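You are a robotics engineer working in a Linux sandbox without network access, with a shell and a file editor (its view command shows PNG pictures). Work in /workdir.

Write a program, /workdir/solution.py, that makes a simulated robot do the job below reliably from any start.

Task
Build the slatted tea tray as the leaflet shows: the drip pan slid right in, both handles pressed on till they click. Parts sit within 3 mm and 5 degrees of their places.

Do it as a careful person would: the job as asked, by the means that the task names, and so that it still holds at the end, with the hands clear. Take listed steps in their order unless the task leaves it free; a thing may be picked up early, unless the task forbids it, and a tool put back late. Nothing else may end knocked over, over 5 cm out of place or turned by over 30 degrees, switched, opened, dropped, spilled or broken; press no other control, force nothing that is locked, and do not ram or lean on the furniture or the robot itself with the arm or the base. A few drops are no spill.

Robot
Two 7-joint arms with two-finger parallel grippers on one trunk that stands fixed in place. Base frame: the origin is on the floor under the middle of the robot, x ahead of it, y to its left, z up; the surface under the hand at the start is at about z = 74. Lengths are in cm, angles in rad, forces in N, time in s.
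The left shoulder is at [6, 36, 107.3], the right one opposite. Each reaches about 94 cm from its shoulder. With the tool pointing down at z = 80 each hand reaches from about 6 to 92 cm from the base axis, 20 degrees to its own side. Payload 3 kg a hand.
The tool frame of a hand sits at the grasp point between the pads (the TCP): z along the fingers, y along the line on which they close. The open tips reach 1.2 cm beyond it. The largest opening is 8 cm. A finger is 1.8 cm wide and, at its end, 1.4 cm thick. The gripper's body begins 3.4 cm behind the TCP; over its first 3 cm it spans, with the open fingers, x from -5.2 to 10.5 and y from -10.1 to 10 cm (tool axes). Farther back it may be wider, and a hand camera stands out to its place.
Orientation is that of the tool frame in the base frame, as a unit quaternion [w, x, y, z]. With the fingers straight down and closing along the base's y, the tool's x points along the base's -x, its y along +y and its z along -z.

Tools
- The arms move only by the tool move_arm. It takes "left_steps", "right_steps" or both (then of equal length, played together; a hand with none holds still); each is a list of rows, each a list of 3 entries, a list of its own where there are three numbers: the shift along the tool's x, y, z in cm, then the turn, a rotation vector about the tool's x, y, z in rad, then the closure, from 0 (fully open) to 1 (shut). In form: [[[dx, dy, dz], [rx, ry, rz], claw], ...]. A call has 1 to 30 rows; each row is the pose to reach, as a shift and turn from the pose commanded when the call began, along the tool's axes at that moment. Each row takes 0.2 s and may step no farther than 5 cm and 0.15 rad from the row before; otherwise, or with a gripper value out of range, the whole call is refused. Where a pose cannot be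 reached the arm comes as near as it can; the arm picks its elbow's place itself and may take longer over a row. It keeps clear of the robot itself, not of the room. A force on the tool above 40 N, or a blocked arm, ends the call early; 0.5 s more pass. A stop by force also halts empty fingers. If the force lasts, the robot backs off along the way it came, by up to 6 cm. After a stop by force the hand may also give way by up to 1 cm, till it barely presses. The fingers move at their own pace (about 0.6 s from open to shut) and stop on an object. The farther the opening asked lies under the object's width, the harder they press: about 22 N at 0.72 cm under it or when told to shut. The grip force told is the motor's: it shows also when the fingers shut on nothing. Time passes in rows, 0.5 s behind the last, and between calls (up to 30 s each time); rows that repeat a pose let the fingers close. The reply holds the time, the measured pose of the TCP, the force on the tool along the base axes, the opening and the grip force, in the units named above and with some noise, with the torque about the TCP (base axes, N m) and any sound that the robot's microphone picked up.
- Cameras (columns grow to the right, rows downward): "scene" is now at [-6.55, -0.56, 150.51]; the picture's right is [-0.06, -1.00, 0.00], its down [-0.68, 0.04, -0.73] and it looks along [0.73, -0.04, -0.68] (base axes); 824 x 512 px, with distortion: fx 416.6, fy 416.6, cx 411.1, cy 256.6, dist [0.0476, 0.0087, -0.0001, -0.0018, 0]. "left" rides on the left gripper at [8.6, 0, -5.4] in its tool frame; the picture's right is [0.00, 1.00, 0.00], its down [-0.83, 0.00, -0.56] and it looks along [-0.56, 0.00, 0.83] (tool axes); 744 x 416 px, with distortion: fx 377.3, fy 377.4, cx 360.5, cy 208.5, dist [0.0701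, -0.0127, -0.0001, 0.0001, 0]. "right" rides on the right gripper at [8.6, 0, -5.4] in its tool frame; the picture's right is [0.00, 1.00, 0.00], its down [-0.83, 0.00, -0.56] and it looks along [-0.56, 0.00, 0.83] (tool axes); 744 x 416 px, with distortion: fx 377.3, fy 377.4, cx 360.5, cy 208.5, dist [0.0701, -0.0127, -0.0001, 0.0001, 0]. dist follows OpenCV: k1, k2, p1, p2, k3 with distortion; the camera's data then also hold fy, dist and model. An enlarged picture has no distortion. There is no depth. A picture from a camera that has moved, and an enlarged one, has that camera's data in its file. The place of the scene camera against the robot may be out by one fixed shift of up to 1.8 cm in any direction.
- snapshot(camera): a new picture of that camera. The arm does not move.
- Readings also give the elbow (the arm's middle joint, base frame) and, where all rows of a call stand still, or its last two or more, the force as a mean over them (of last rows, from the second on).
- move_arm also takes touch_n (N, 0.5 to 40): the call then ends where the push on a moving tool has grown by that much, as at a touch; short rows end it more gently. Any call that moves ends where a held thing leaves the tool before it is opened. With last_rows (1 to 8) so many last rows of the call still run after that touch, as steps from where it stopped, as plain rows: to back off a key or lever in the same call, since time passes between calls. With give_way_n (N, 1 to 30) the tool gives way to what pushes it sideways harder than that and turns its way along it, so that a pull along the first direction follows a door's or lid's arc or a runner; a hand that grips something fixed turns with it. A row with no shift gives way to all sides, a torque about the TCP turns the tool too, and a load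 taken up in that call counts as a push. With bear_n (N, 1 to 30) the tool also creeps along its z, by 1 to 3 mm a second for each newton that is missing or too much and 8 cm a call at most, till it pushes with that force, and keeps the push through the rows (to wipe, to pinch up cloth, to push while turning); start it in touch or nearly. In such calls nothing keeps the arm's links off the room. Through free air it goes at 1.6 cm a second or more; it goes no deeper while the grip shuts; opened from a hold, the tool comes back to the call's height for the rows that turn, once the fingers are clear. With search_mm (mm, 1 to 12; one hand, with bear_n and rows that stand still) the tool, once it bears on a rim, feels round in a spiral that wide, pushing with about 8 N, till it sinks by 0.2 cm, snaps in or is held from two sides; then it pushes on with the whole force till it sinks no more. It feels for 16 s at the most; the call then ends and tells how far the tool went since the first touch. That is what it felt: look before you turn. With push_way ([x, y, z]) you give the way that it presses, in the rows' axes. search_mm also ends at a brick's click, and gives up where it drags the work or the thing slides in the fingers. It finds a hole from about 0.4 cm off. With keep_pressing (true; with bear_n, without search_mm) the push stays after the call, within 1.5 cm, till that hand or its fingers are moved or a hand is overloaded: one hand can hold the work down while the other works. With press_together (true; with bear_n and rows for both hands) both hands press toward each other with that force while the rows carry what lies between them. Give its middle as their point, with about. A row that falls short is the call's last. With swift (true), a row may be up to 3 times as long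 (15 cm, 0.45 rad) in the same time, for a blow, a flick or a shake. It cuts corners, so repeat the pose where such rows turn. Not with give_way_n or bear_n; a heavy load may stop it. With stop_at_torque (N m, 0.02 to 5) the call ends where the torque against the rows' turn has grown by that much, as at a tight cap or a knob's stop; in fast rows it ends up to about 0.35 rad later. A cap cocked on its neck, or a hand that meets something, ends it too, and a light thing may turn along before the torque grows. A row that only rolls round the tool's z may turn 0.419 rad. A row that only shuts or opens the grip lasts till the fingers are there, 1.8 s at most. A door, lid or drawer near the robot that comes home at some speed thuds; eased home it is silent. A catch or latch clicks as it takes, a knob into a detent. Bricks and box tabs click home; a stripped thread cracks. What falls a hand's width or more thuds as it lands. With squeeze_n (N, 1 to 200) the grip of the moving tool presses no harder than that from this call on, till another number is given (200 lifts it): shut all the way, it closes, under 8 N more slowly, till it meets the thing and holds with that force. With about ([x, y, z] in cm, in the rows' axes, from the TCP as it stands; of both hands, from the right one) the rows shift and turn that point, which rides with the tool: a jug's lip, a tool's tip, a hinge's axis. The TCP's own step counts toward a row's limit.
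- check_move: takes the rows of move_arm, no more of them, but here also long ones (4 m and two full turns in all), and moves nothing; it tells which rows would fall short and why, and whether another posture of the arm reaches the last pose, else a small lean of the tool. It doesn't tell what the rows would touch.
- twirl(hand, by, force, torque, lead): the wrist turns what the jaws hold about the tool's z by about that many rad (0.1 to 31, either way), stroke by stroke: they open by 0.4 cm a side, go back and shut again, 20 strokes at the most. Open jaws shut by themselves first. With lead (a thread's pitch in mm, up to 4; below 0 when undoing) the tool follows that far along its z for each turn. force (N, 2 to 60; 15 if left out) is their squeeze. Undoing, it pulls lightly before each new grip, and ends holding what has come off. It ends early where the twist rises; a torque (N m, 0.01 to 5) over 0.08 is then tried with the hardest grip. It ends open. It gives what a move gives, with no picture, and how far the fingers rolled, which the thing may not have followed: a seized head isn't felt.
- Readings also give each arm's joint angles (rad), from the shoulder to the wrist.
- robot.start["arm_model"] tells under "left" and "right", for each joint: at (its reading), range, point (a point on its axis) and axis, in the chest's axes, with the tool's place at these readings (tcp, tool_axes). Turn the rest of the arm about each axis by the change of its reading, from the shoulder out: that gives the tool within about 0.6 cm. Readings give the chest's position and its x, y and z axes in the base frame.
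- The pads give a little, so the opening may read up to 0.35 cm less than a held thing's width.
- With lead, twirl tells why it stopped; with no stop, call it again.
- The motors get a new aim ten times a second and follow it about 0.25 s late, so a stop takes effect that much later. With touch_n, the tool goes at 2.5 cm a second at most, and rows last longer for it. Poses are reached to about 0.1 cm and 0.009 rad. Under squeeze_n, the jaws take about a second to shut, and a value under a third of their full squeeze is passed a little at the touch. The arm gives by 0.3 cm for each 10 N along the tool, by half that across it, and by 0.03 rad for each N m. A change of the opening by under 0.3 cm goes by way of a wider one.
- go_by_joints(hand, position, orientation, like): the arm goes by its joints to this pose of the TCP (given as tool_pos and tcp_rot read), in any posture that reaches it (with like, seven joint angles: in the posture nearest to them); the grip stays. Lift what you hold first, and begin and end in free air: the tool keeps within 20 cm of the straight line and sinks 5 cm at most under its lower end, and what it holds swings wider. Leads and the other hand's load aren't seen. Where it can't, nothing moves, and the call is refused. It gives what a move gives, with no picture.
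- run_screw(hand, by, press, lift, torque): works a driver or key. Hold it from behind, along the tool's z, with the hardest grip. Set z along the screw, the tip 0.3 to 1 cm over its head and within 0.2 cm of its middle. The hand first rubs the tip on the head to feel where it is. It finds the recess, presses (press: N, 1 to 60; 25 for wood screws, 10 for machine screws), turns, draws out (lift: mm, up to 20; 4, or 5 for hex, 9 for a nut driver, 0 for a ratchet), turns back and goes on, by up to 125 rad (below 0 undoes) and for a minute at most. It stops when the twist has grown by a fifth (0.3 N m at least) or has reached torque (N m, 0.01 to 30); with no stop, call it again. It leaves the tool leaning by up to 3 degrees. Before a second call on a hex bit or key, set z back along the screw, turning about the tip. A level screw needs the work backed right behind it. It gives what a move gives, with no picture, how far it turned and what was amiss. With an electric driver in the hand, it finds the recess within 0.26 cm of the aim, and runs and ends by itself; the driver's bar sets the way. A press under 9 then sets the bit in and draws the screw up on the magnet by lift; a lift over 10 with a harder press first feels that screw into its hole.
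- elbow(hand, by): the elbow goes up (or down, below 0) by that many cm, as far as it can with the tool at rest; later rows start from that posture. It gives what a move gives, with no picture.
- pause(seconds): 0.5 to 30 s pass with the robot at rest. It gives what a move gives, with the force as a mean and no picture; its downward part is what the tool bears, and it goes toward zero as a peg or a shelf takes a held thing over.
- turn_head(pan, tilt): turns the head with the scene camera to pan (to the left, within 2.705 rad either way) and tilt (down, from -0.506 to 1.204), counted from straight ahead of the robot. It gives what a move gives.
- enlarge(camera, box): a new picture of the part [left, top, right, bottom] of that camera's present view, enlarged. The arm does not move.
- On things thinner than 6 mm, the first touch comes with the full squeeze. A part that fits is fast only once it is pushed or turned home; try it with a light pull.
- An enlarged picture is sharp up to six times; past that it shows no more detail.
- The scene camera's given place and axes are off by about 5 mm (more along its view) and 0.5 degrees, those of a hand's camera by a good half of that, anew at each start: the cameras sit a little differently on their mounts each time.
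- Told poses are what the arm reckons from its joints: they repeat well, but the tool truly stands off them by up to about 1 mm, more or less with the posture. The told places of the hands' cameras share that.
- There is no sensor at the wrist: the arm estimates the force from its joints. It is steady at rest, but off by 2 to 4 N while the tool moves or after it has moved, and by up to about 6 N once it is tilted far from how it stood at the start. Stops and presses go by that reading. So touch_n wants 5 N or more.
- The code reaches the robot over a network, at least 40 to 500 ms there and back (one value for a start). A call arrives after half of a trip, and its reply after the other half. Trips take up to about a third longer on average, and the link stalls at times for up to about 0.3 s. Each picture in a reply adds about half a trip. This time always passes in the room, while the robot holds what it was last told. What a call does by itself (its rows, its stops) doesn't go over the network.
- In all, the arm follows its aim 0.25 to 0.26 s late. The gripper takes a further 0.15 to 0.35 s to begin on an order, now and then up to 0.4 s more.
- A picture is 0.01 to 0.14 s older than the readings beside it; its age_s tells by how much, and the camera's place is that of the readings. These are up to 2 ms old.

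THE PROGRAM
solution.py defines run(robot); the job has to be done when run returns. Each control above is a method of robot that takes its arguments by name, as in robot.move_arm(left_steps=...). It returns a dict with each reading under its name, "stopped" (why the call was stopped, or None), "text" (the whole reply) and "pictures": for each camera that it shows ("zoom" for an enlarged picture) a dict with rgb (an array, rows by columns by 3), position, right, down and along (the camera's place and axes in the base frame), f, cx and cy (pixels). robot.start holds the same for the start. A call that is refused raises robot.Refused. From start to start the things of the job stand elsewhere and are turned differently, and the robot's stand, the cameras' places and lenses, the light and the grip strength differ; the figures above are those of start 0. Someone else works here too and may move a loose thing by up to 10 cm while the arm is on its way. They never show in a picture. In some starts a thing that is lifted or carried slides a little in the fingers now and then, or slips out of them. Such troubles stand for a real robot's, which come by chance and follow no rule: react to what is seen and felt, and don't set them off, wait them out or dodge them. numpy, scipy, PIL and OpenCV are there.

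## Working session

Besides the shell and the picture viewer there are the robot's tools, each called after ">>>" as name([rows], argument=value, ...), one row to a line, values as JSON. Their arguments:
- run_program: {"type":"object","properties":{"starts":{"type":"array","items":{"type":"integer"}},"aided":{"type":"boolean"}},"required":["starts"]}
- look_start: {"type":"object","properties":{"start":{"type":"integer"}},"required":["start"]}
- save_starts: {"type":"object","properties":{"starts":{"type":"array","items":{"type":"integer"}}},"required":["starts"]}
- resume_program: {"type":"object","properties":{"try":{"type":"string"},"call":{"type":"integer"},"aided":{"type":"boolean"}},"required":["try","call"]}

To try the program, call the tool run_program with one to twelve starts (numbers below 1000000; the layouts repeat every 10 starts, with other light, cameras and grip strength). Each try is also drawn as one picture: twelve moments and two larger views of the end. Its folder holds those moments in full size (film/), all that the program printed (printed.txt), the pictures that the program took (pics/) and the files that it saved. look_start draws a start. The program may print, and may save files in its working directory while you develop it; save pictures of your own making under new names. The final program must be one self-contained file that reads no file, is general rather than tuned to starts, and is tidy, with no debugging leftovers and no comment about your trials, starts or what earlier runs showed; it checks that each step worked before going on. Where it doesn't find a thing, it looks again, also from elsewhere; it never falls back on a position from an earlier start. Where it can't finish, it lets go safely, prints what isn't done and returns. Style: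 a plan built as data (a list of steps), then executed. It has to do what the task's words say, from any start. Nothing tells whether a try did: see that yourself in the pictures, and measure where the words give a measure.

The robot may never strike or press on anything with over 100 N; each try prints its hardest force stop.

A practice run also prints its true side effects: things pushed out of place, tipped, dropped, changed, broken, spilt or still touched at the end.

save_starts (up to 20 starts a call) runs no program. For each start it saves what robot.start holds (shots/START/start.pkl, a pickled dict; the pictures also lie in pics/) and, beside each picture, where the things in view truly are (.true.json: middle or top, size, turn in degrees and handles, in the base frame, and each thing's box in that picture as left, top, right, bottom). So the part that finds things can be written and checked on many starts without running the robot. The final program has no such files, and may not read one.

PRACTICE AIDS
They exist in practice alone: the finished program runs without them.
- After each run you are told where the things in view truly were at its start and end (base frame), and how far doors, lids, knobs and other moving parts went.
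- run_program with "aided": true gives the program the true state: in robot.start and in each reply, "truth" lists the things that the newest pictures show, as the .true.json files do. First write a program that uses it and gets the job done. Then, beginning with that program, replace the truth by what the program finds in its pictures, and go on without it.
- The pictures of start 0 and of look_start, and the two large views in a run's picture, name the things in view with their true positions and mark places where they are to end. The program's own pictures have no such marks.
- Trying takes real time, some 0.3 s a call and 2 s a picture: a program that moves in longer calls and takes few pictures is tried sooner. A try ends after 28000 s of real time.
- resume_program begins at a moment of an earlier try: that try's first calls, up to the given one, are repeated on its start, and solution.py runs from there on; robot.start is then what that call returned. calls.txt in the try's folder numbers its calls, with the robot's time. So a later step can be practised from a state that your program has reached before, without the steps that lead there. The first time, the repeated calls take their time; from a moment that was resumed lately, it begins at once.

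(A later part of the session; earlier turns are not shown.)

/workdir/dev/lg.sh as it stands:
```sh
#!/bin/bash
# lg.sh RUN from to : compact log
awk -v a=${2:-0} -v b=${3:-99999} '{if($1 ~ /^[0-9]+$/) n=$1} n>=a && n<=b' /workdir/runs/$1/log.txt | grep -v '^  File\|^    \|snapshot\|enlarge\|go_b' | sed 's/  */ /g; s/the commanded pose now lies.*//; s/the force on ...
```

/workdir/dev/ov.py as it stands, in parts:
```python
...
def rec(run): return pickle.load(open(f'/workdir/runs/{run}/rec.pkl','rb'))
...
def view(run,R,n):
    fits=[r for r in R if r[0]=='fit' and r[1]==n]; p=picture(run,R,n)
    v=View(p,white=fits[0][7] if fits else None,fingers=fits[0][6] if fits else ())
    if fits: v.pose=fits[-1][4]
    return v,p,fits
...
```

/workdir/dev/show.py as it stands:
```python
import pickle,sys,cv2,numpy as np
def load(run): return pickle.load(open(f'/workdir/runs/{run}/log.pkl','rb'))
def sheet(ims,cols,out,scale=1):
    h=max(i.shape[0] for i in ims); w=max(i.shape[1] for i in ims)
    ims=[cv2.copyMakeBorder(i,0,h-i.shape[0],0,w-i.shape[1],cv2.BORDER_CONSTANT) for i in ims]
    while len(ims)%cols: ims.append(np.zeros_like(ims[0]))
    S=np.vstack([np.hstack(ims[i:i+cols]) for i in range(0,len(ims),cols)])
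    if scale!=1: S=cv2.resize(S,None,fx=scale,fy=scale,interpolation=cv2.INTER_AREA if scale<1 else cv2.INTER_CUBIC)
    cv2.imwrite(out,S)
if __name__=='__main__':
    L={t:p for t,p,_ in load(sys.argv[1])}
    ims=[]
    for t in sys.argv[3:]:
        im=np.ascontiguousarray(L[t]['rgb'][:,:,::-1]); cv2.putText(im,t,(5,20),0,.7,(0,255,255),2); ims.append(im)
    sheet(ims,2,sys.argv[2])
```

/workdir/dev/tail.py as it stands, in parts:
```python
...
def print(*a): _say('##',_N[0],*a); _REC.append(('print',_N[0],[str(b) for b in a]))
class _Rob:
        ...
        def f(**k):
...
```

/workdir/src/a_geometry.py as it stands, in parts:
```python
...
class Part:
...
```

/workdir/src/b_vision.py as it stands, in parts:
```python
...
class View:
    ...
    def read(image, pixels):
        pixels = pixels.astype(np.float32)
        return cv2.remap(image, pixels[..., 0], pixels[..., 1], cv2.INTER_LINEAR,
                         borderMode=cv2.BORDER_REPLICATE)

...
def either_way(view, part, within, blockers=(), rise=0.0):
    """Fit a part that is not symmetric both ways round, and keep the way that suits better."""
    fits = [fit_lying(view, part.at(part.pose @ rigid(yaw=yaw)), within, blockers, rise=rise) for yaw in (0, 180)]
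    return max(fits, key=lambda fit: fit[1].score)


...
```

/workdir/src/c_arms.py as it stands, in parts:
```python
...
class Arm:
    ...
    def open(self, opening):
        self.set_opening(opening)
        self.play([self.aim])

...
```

```bash
cd /workdir; dev/lg.sh 041_start75 150 155 200 | grep -E "survey|fit|sides"; dev/lg.sh 041_start78 105 195 130 | grep -E "survey|fit|sides|##"; dev/lg.sh 041_start77 36 40 130; python3 dev/ov.py 041_start78 100r,110r,110,150r 0.6 2; cp pics/a.png pics/b.png;  python3 dev/ov.py 041_start77 39r,39 0.6 2; python3 -c "
import cv2,numpy as np; cv2.imwrite('pics/a.png',np.vstack([cv2.imread('pics/b.png'),cv2.imread('pics/a.png')]))"
```

```text
 survey real 513 cpu 51 frame [ 76.11 -26.39 -70.84] bearer[61,-47,90] pale s[76,26,171] pale s[71,5,92] dark s[94,22,159] pale s[64,11,110] dark s[81,14,154] dark s[85,-1,27] handle[62,1,2] handle[61
 fit 154 bearer [ 61.77 -47.61 74.11 0. 0. 90.7 ] [0.95 0.99 0.92] 433
 sides {'bearer': 1.93, 90: 1.05, 180: 1.87}
 survey real 370 cpu 42 frame [ 75.94 -23.43 90.33] pale s[61,17,136] bearer[58,-27,96] dark s[82,0,3] dark s[87,8,159] pale s[66,
## 107 moving the bearer with the right hand
 fit 110 ('bearer', 180) [ 61.3 -37.47 74.12 0. 0. 89.73] [0.97 0.77 0.58] 295
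 sides {'bearer': 1.51, 90: 0.91, 180: 1.74}
## 110 back bearer: the bearer lies on another face than it seemed to
 survey real 403 cpu 46 frame [ 75.93 -23.43 90.31] pale s[61,17,136] bearer[58,-27,96] dark s[82,0,3] dark s[87,8,159] pale s[66,
## 115 rolling the bearer back
 fit 118 ('bearer', 180) [ 61.33 -35.43 74.12 0. 0. -90.21] [0.94 0.61 0.94] 301
 sides {180: 1.56, 'bearer': 1.49, 90: 0.87}
 survey real 486 cpu 51 frame [ 75.94 -23.42 90.33] bearer[58,-27,96] pale s[61,17,136] dark s[82,0,3] dark s[87,8,159] pale s[66,
 fit 134 bearer [ 57.99 -26.9 74.12 0. 0. -84.85] [0.96 0.8 0.48] 409
 sides {'bearer': 1.76, 90: 0.94, 180: 1.75}
## 141 moving: held [-0.13 0.06 -0.07 -0.1 0.57 -0.33] 0.8711287491732184 -0.11175914763774264
 fit 141 frame [ 75.97 -23.44 74.12 0. 0. 89.92] [0.89 0.9 0.73] 437
## 141 moving: now [ 0.14 -0.06 1.74 0. 0. 0.5 ]
 fit 148 frame [ 75.5 -23.45 74.12 0. 0. 90.2 ] [0.84 1. 0.99] 631
 fit 148 bearer [ 71.33 -23.42 76.71 0. -0.37 90.1 ] [0.91 0.76 0.76] 414
## 148 moving: back bearer [ 0.05 -0.03 -0.01 -0. -0.37 -0.1 ] 0.91
## 148 rolling the bearer back
 fit 150 ('bearer', 90) [ 58.98 -2.26 74.12 0. 0. -150.74] [0.78 0.79 0.76] 447
 sides {90: 1.58, 'bearer': 1.07, 180: 1.12}
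## 150 front bearer: the bearer lies on another face than it seemed to
 survey real 575 cpu 57 frame [ 75.47 -23.5 90.65] pale s[61,17,136] dark s[82,0,3] dark s[87,8,159] pale s[66,7,176] dark s[77,18
## 155 moving the bearer with the right hand
 fit 159 ('bearer', 90) [ 59.02 -2.14 74.12 0. 0. -150.44] [0.75 0.86 0.9 ] 276
 sides {90: 1.61, 'bearer': 0.76, 180: 0.81}
 survey real 628 cpu 61 frame [ 75.48 -23.5 90.68] pale s[61,17,136] dark s[87,8,159] bearer90[60,-38,90] pale s[66,7,176] dark s[
## 169 rolling the bearer back
 fit 172 ('bearer', 90) [ 59.4 -38.53 74.12 0. 0. 89.61] [0.86 0.53 0.68] 397
 sides {90: 1.39, 'bearer': 0.79, 180: 0.54}
 survey real 697 cpu 65 frame [ 75.47 -23.5 90.67] bearer[59,-2,30] pale s[61,17,136] dark s[87,8,159] pale s[66,7,176] dark s[82,
## 185 moving the bearer with the right hand
 fit 188 bearer [ 58.96 -2.08 74.12 0. 0. -150.4 ] [0.96 0.89 0.12] 503
 sides {'bearer': 1.86, 90: 1.05, 180: 1.84}
 survey real 127 cpu 19 frame [ 81.72 -19.01 -93.85] bearer[60,-40,107] bearer[67,-29,82] pan[76,-45,-97] pale s[69,6,0] dark s[86
## 36 moving the bearer with the right hand
38 r move 14 [ 66.77 -28.83 83.47 0.25 -9.82 82.33] w 2.61 F [0.3, -0.1, -0.1] t 97.3 
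 fit 39 ('bearer', 180) [ 66.63 -30.75 74.14 0. 0. 82.88] [1. 0.75 0.77] 245
 sides {'bearer': 1.5, 90: 0.81, 180: 1.75}
## 39 drip pan: the bearer lies on another face than it seemed to
40 r move 1 [ 66.75 -28.85 83.45 0.25 -9.82 82.33] w 3.4 F [0.2, -0.7, -0.2] t 100.4 
```

View /workdir/pics/a.png

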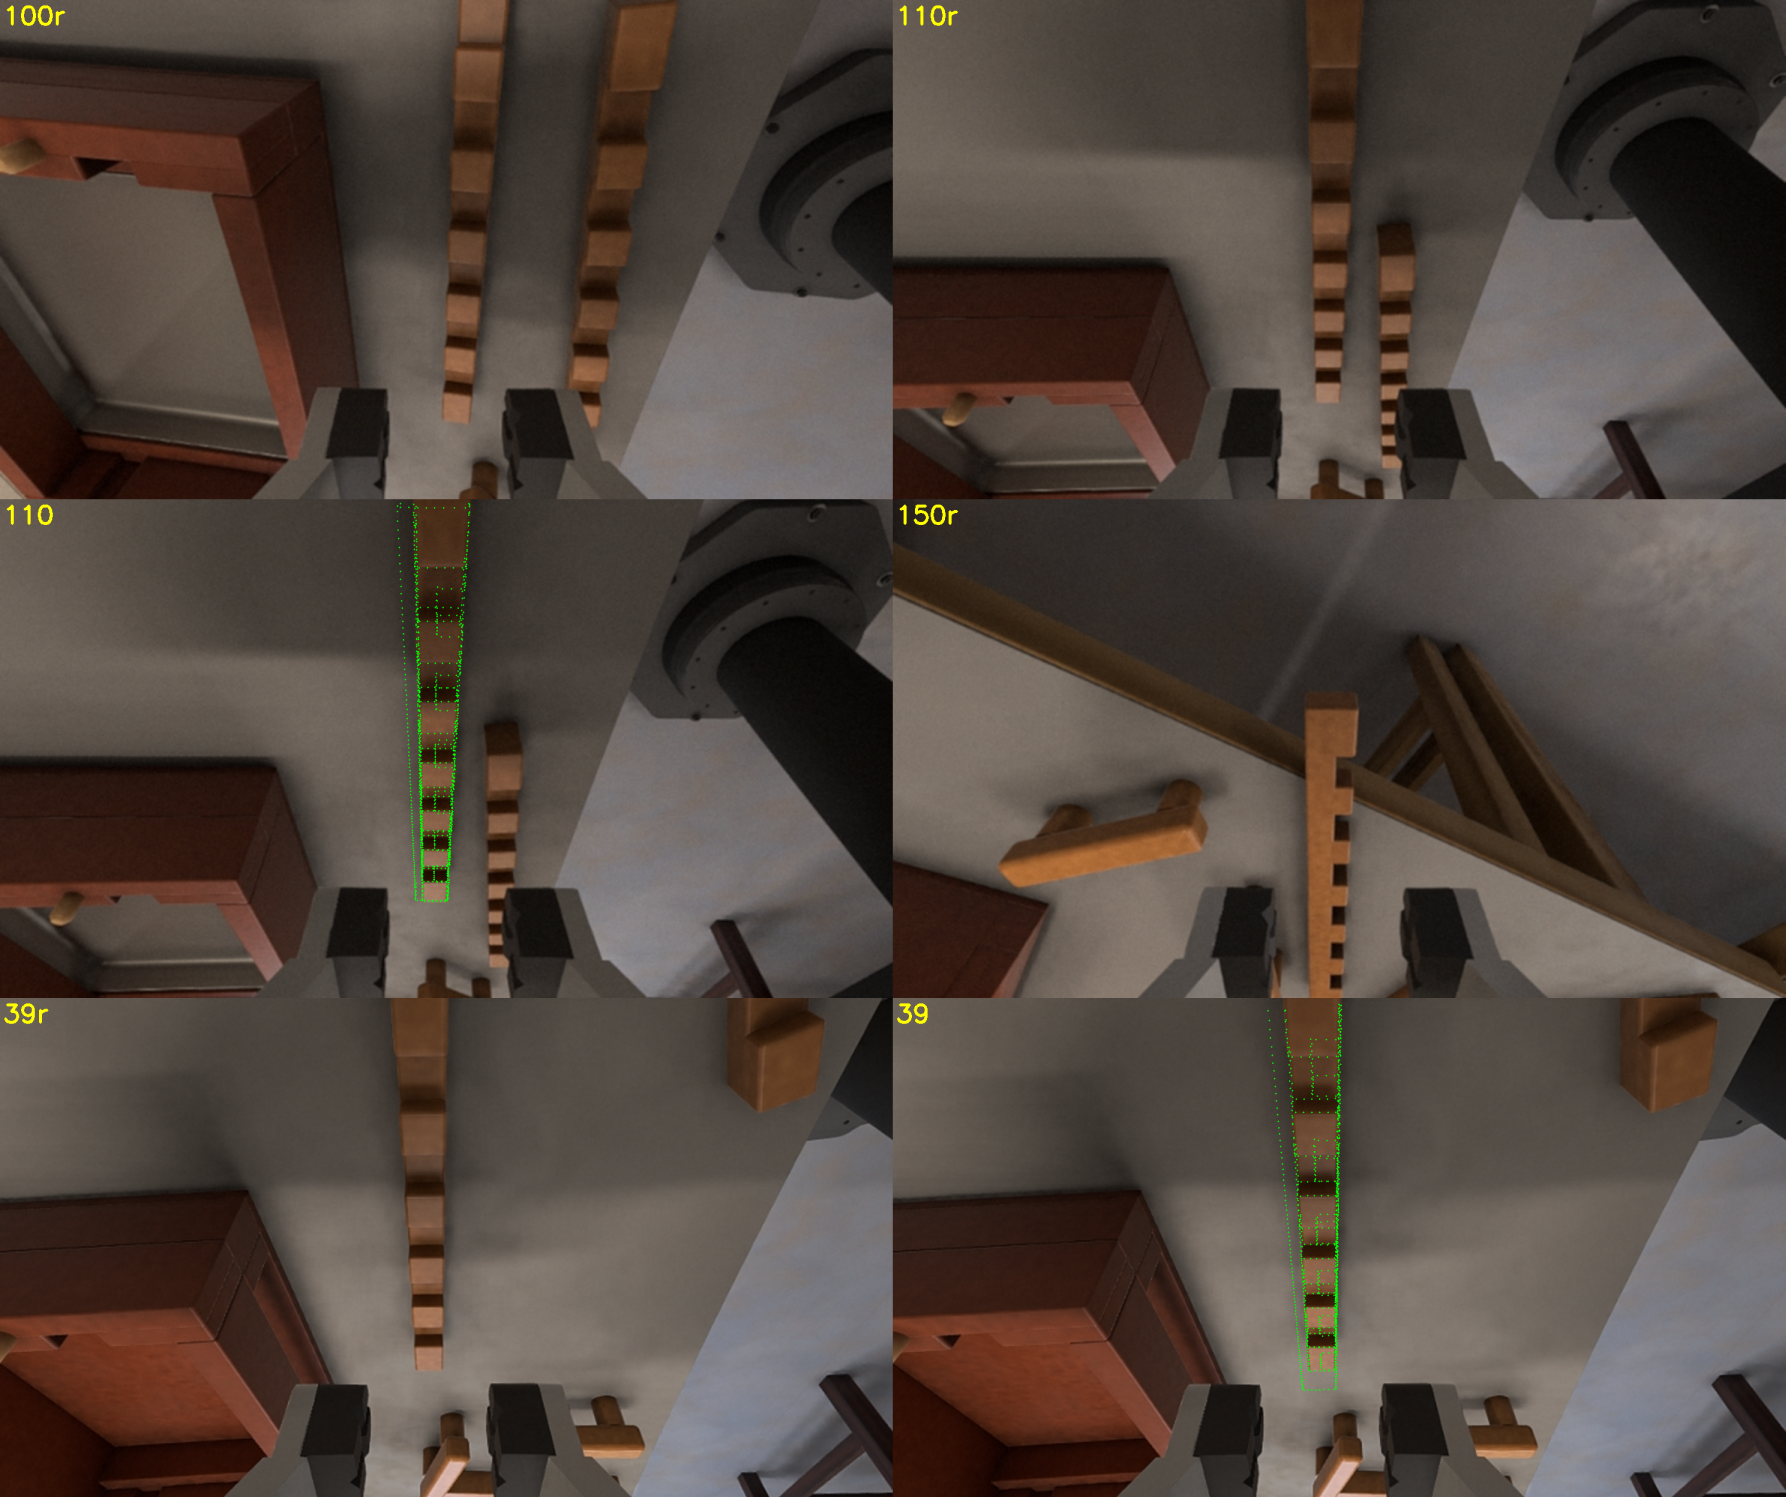

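```bash
cd /workdir; grep -l "bearer', 180" runs/*/log.txt; cat > dev/t_side.py <<'E'
import sys,time,re; sys.path.insert(0,'dev')
from ov import *
for run in sys.argv[1:]:
    R=rec(run); L=open(f'/workdir/runs/{run}/log.txt').read().split('\n')
    for i,l in enumerate(L):
        if 'sides' in l and 'bearer' in l:
            n=int(L[i-1].split()[1]); v,p,fits=view(run,R,n); f=fits[-1]
            out=[]
            for roll in (0,90,180):
                part,like=either_way(v,Part('bearer',f[3],roll),2.0,f[5]); out.append(f'{roll}: e{like.edges:.2f} o{like.outline:.2f} c{like.crosswise:.2f} n{like.count}')
            print(run,n,f[2],' | '.join(out))
E
python3 dev/t_side.py 041_start7{1,2,3,4,5,6,7,8,9} 041_start80 021_start6{0,3,4,5} 2>&1 | cut -c1-150
```

```text
runs/041_start77/log.txt
runs/041_start78/log.txt
041_start71 89 bearer 0: e0.89 o0.78 c0.91 n405 | 90: e0.49 o0.48 c0.61 n351 | 180: e0.80 o0.76 c0.91 n293
041_start71 105 bearer 0: e0.91 o0.73 c0.94 n406 | 90: e0.52 o0.43 c0.64 n351 | 180: e0.77 o0.72 c0.78 n292
041_start72 102 bearer 0: e0.88 o0.81 c0.91 n408 | 90: e0.41 o0.50 c0.53 n352 | 180: e0.74 o0.79 c0.66 n290
041_start72 118 bearer 0: e0.92 o0.71 c0.95 n408 | 90: e0.43 o0.39 c0.55 n393 | 180: e0.79 o0.71 c0.72 n289
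041_start73 39 bearer 0: e0.97 o0.65 c0.95 n411 | 90: e0.51 o0.39 c0.63 n391 | 180: e0.91 o0.64 c0.94 n299
041_start73 100 bearer 0: e0.94 o0.88 c0.95 n411 | 90: e0.51 o0.55 c0.21 n405 | 180: e0.92 o0.85 c0.94 n298
041_start73 116 bearer 0: e0.95 o0.84 c0.94 n428 | 90: e0.50 o0.44 c0.59 n384 | 180: e0.91 o0.86 c0.77 n296
041_start74 88 bearer 0: e0.97 o0.73 c0.95 n408 | 90: e0.48 o0.41 c0.62 n391 | 180: e0.93 o0.84 c0.97 n264
041_start74 104 bearer 0: e0.99 o0.80 c0.98 n410 | 90: e0.48 o0.44 c0.60 n354 | 180: e0.94 o0.79 c0.99 n299
041_start75 51 bearer 0: e0.95 o0.98 c0.93 n453 | 90: e0.46 o0.52 c0.55 n411 | 180: e0.96 o0.99 c1.00 n305
041_start75 115 bearer 0: e0.91 o0.73 c0.92 n409 | 90: e0.44 o0.43 c0.54 n355 | 180: e0.78 o0.72 c0.72 n292
041_start75 131 bearer 0: e0.95 o0.51 c0.99 n532 | 90: e0.53 o0.31 c0.28 n495 | 180: e0.98 o0.51 c0.91 n366
041_start75 144 bearer 0: e0.86 o0.71 c0.90 n402 | 90: e0.42 o0.45 c0.56 n351 | 180: e0.72 o0.70 c0.62 n277
041_start75 154 bearer 0: e0.95 o0.99 c0.89 n433 | 90: e0.49 o0.52 c0.59 n409 | 180: e0.88 o0.99 c0.99 n305
041_start76 89 bearer 0: e0.95 o0.78 c0.93 n411 | 90: e0.46 o0.47 c0.59 n392 | 180: e0.91 o0.76 c0.97 n300
041_start76 105 bearer 0: e0.97 o0.67 c0.94 n412 | 90: e0.48 o0.38 c0.59 n391 | 180: e0.91 o0.76 c0.97 n268
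041_start76 117 bearer 0: e0.97 o0.64 c0.94 n411 | 90: e0.48 o0.36 c0.59 n405 | 180: e0.91 o0.64 c0.97 n299
041_start77 39 ('bearer', 180) 0: e0.94 o0.62 c0.91 n320 | 90: e0.28 o0.31 c0.37 n303 | 180: e1.00 o0.75 c1.00 n245
041_start77 133 bearer 0: e0.91 o0.89 c0.90 n402 | 90: e0.45 o0.51 c0.60 n385 | 180: e0.87 o0.89 c0.95 n289
041_start77 157 bearer 0: e0.93 o0.73 c0.90 n403 | 90: e0.46 o0.40 c0.58 n386 | 180: e0.83 o0.73 c0.95 n289
041_start78 100 bearer 0: e0.97 o0.73 c0.94 n414 | 90: e0.48 o0.42 c0.57 n391 | 180: e0.96 o0.81 c1.00 n264
041_start78 110 ('bearer', 180) 0: e0.88 o0.69 c0.88 n401 | 90: e0.31 o0.33 c0.39 n356 | 180: e0.96 o0.77 c0.98 n295
041_start78 118 ('bearer', 180) 0: e0.91 o0.57 c0.94 n417 | 90: e0.53 o0.35 c0.62 n333 | 180: e0.92 o0.60 c0.94 n336
041_start78 134 bearer 0: e0.96 o0.80 c0.92 n409 | 90: e0.49 o0.45 c0.61 n391 | 180: e0.96 o0.80 c0.98 n299
041_start78 150 ('bearer', 90) 0: e0.52 o0.55 c0.34 n434 | 90: e0.78 o0.79 c0.75 n447 | 180: e0.58 o0.54 c0.66 n325
041_start78 159 ('bearer', 90) 0: e0.35 o0.38 c0.30 n315 | 90: e0.75 o0.86 c0.76 n276 | 180: e0.41 o0.40 c0.46 n212
041_start78 172 ('bearer', 90) 0: e0.48 o0.30 c0.35 n495 | 90: e0.86 o0.53 c0.91 n397 | 180: e0.60 o0.33 c0.79 n367
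041_start78 188 bearer 0: e0.96 o0.89 c0.92 n503 | 90: e0.49 o0.52 c0.54 n448 | 180: e0.93 o0.89 c0.85 n366
041_start78 200 bearer 0: e0.90 o0.83 c0.92 n458 | 90: e0.49 o0.44 c0.57 n389 | 180: e0.97 o0.82 c0.93 n299
041_start79 88 bearer 0: e0.94 o0.68 c0.87 n408 | 90: e0.48 o0.36 c0.58 n385 | 180: e0.95 o0.76 c0.99 n257
041_start79 104 bearer 0: e0.90 o0.70 c0.92 n450 | 90: e0.42 o0.37 c0.12 n448 | 180: e0.97 o0.81 c1.00 n258
041_start80 64 bearer 0: e0.94 o0.98 c0.95 n409 | 90: e0.44 o0.50 c0.57 n400 | 180: e0.88 o0.97 c0.92 n297
041_start80 139 bearer 0: e0.98 o0.69 c0.96 n409 | 90: e0.48 o0.40 c0.59 n353 | 180: e0.88 o0.81 c0.99 n266
041_start80 155 bearer 0: e0.98 o0.73 c0.95 n418 | 90: e0.46 o0.40 c0.12 n430 | 180: e0.92 o0.85 c0.99 n267
021_start60 100 bearer 0: e0.98 o0.99 c0.96 n412 | 90: e0.47 o0.50 c0.60 n405 | 180: e0.93 o0.99 c0.99 n299
021_start60 127 bearer 0: e0.95 o0.80 c0.94 n412 | 90: e0.49 o0.43 c0.59 n355 | 180: e0.85 o0.78 c0.95 n299
021_start60 143 bearer 0: e0.91 o0.98 c0.86 n418 | 90: e0.48 o0.50 c0.60 n405 | 180: e0.92 o0.99 c0.96 n299
021_start63 39 bearer 0: e0.96 o0.71 c0.95 n409 | 90: e0.50 o0.42 c0.63 n391 | 180: e0.85 o0.70 c0.91 n297
021_start63 100 bearer 0: e0.94 o0.87 c0.96 n408 | 90: e0.48 o0.49 c0.61 n391 | 180: e0.89 o0.86 c0.93 n296
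021_start63 116 bearer 0: e0.94 o0.89 c0.95 n459 | 90: e0.54 o0.45 c0.65 n395 | 180: e0.89 o0.89 c0.85 n337
021_start64 88 bearer 0: e0.97 o0.87 c0.95 n414 | 90: e0.49 o0.46 c0.58 n361 | 180: e0.91 o0.88 c0.99 n302
021_start64 104 bearer 0: e0.98 o0.73 c0.95 n412 | 90: e0.48 o0.42 c0.56 n401 | 180: e0.94 o0.73 c0.99 n300
021_start65 51 bearer 0: e0.97 o0.99 c0.95 n405 | 90: e0.45 o0.52 c0.57 n391 | 180: e0.94 o0.99 c0.99 n293
021_start65 115 bearer 0: e0.98 o0.86 c0.96 n408 | 90: e0.44 o0.45 c0.54 n395 | 180: e0.97 o0.86 c0.98 n297
021_start65 131 bearer 0: e0.94 o0.72 c0.98 n426 | 90: e0.42 o0.38 c0.14 n468 | 180: e0.93 o0.83 c0.77 n284
```

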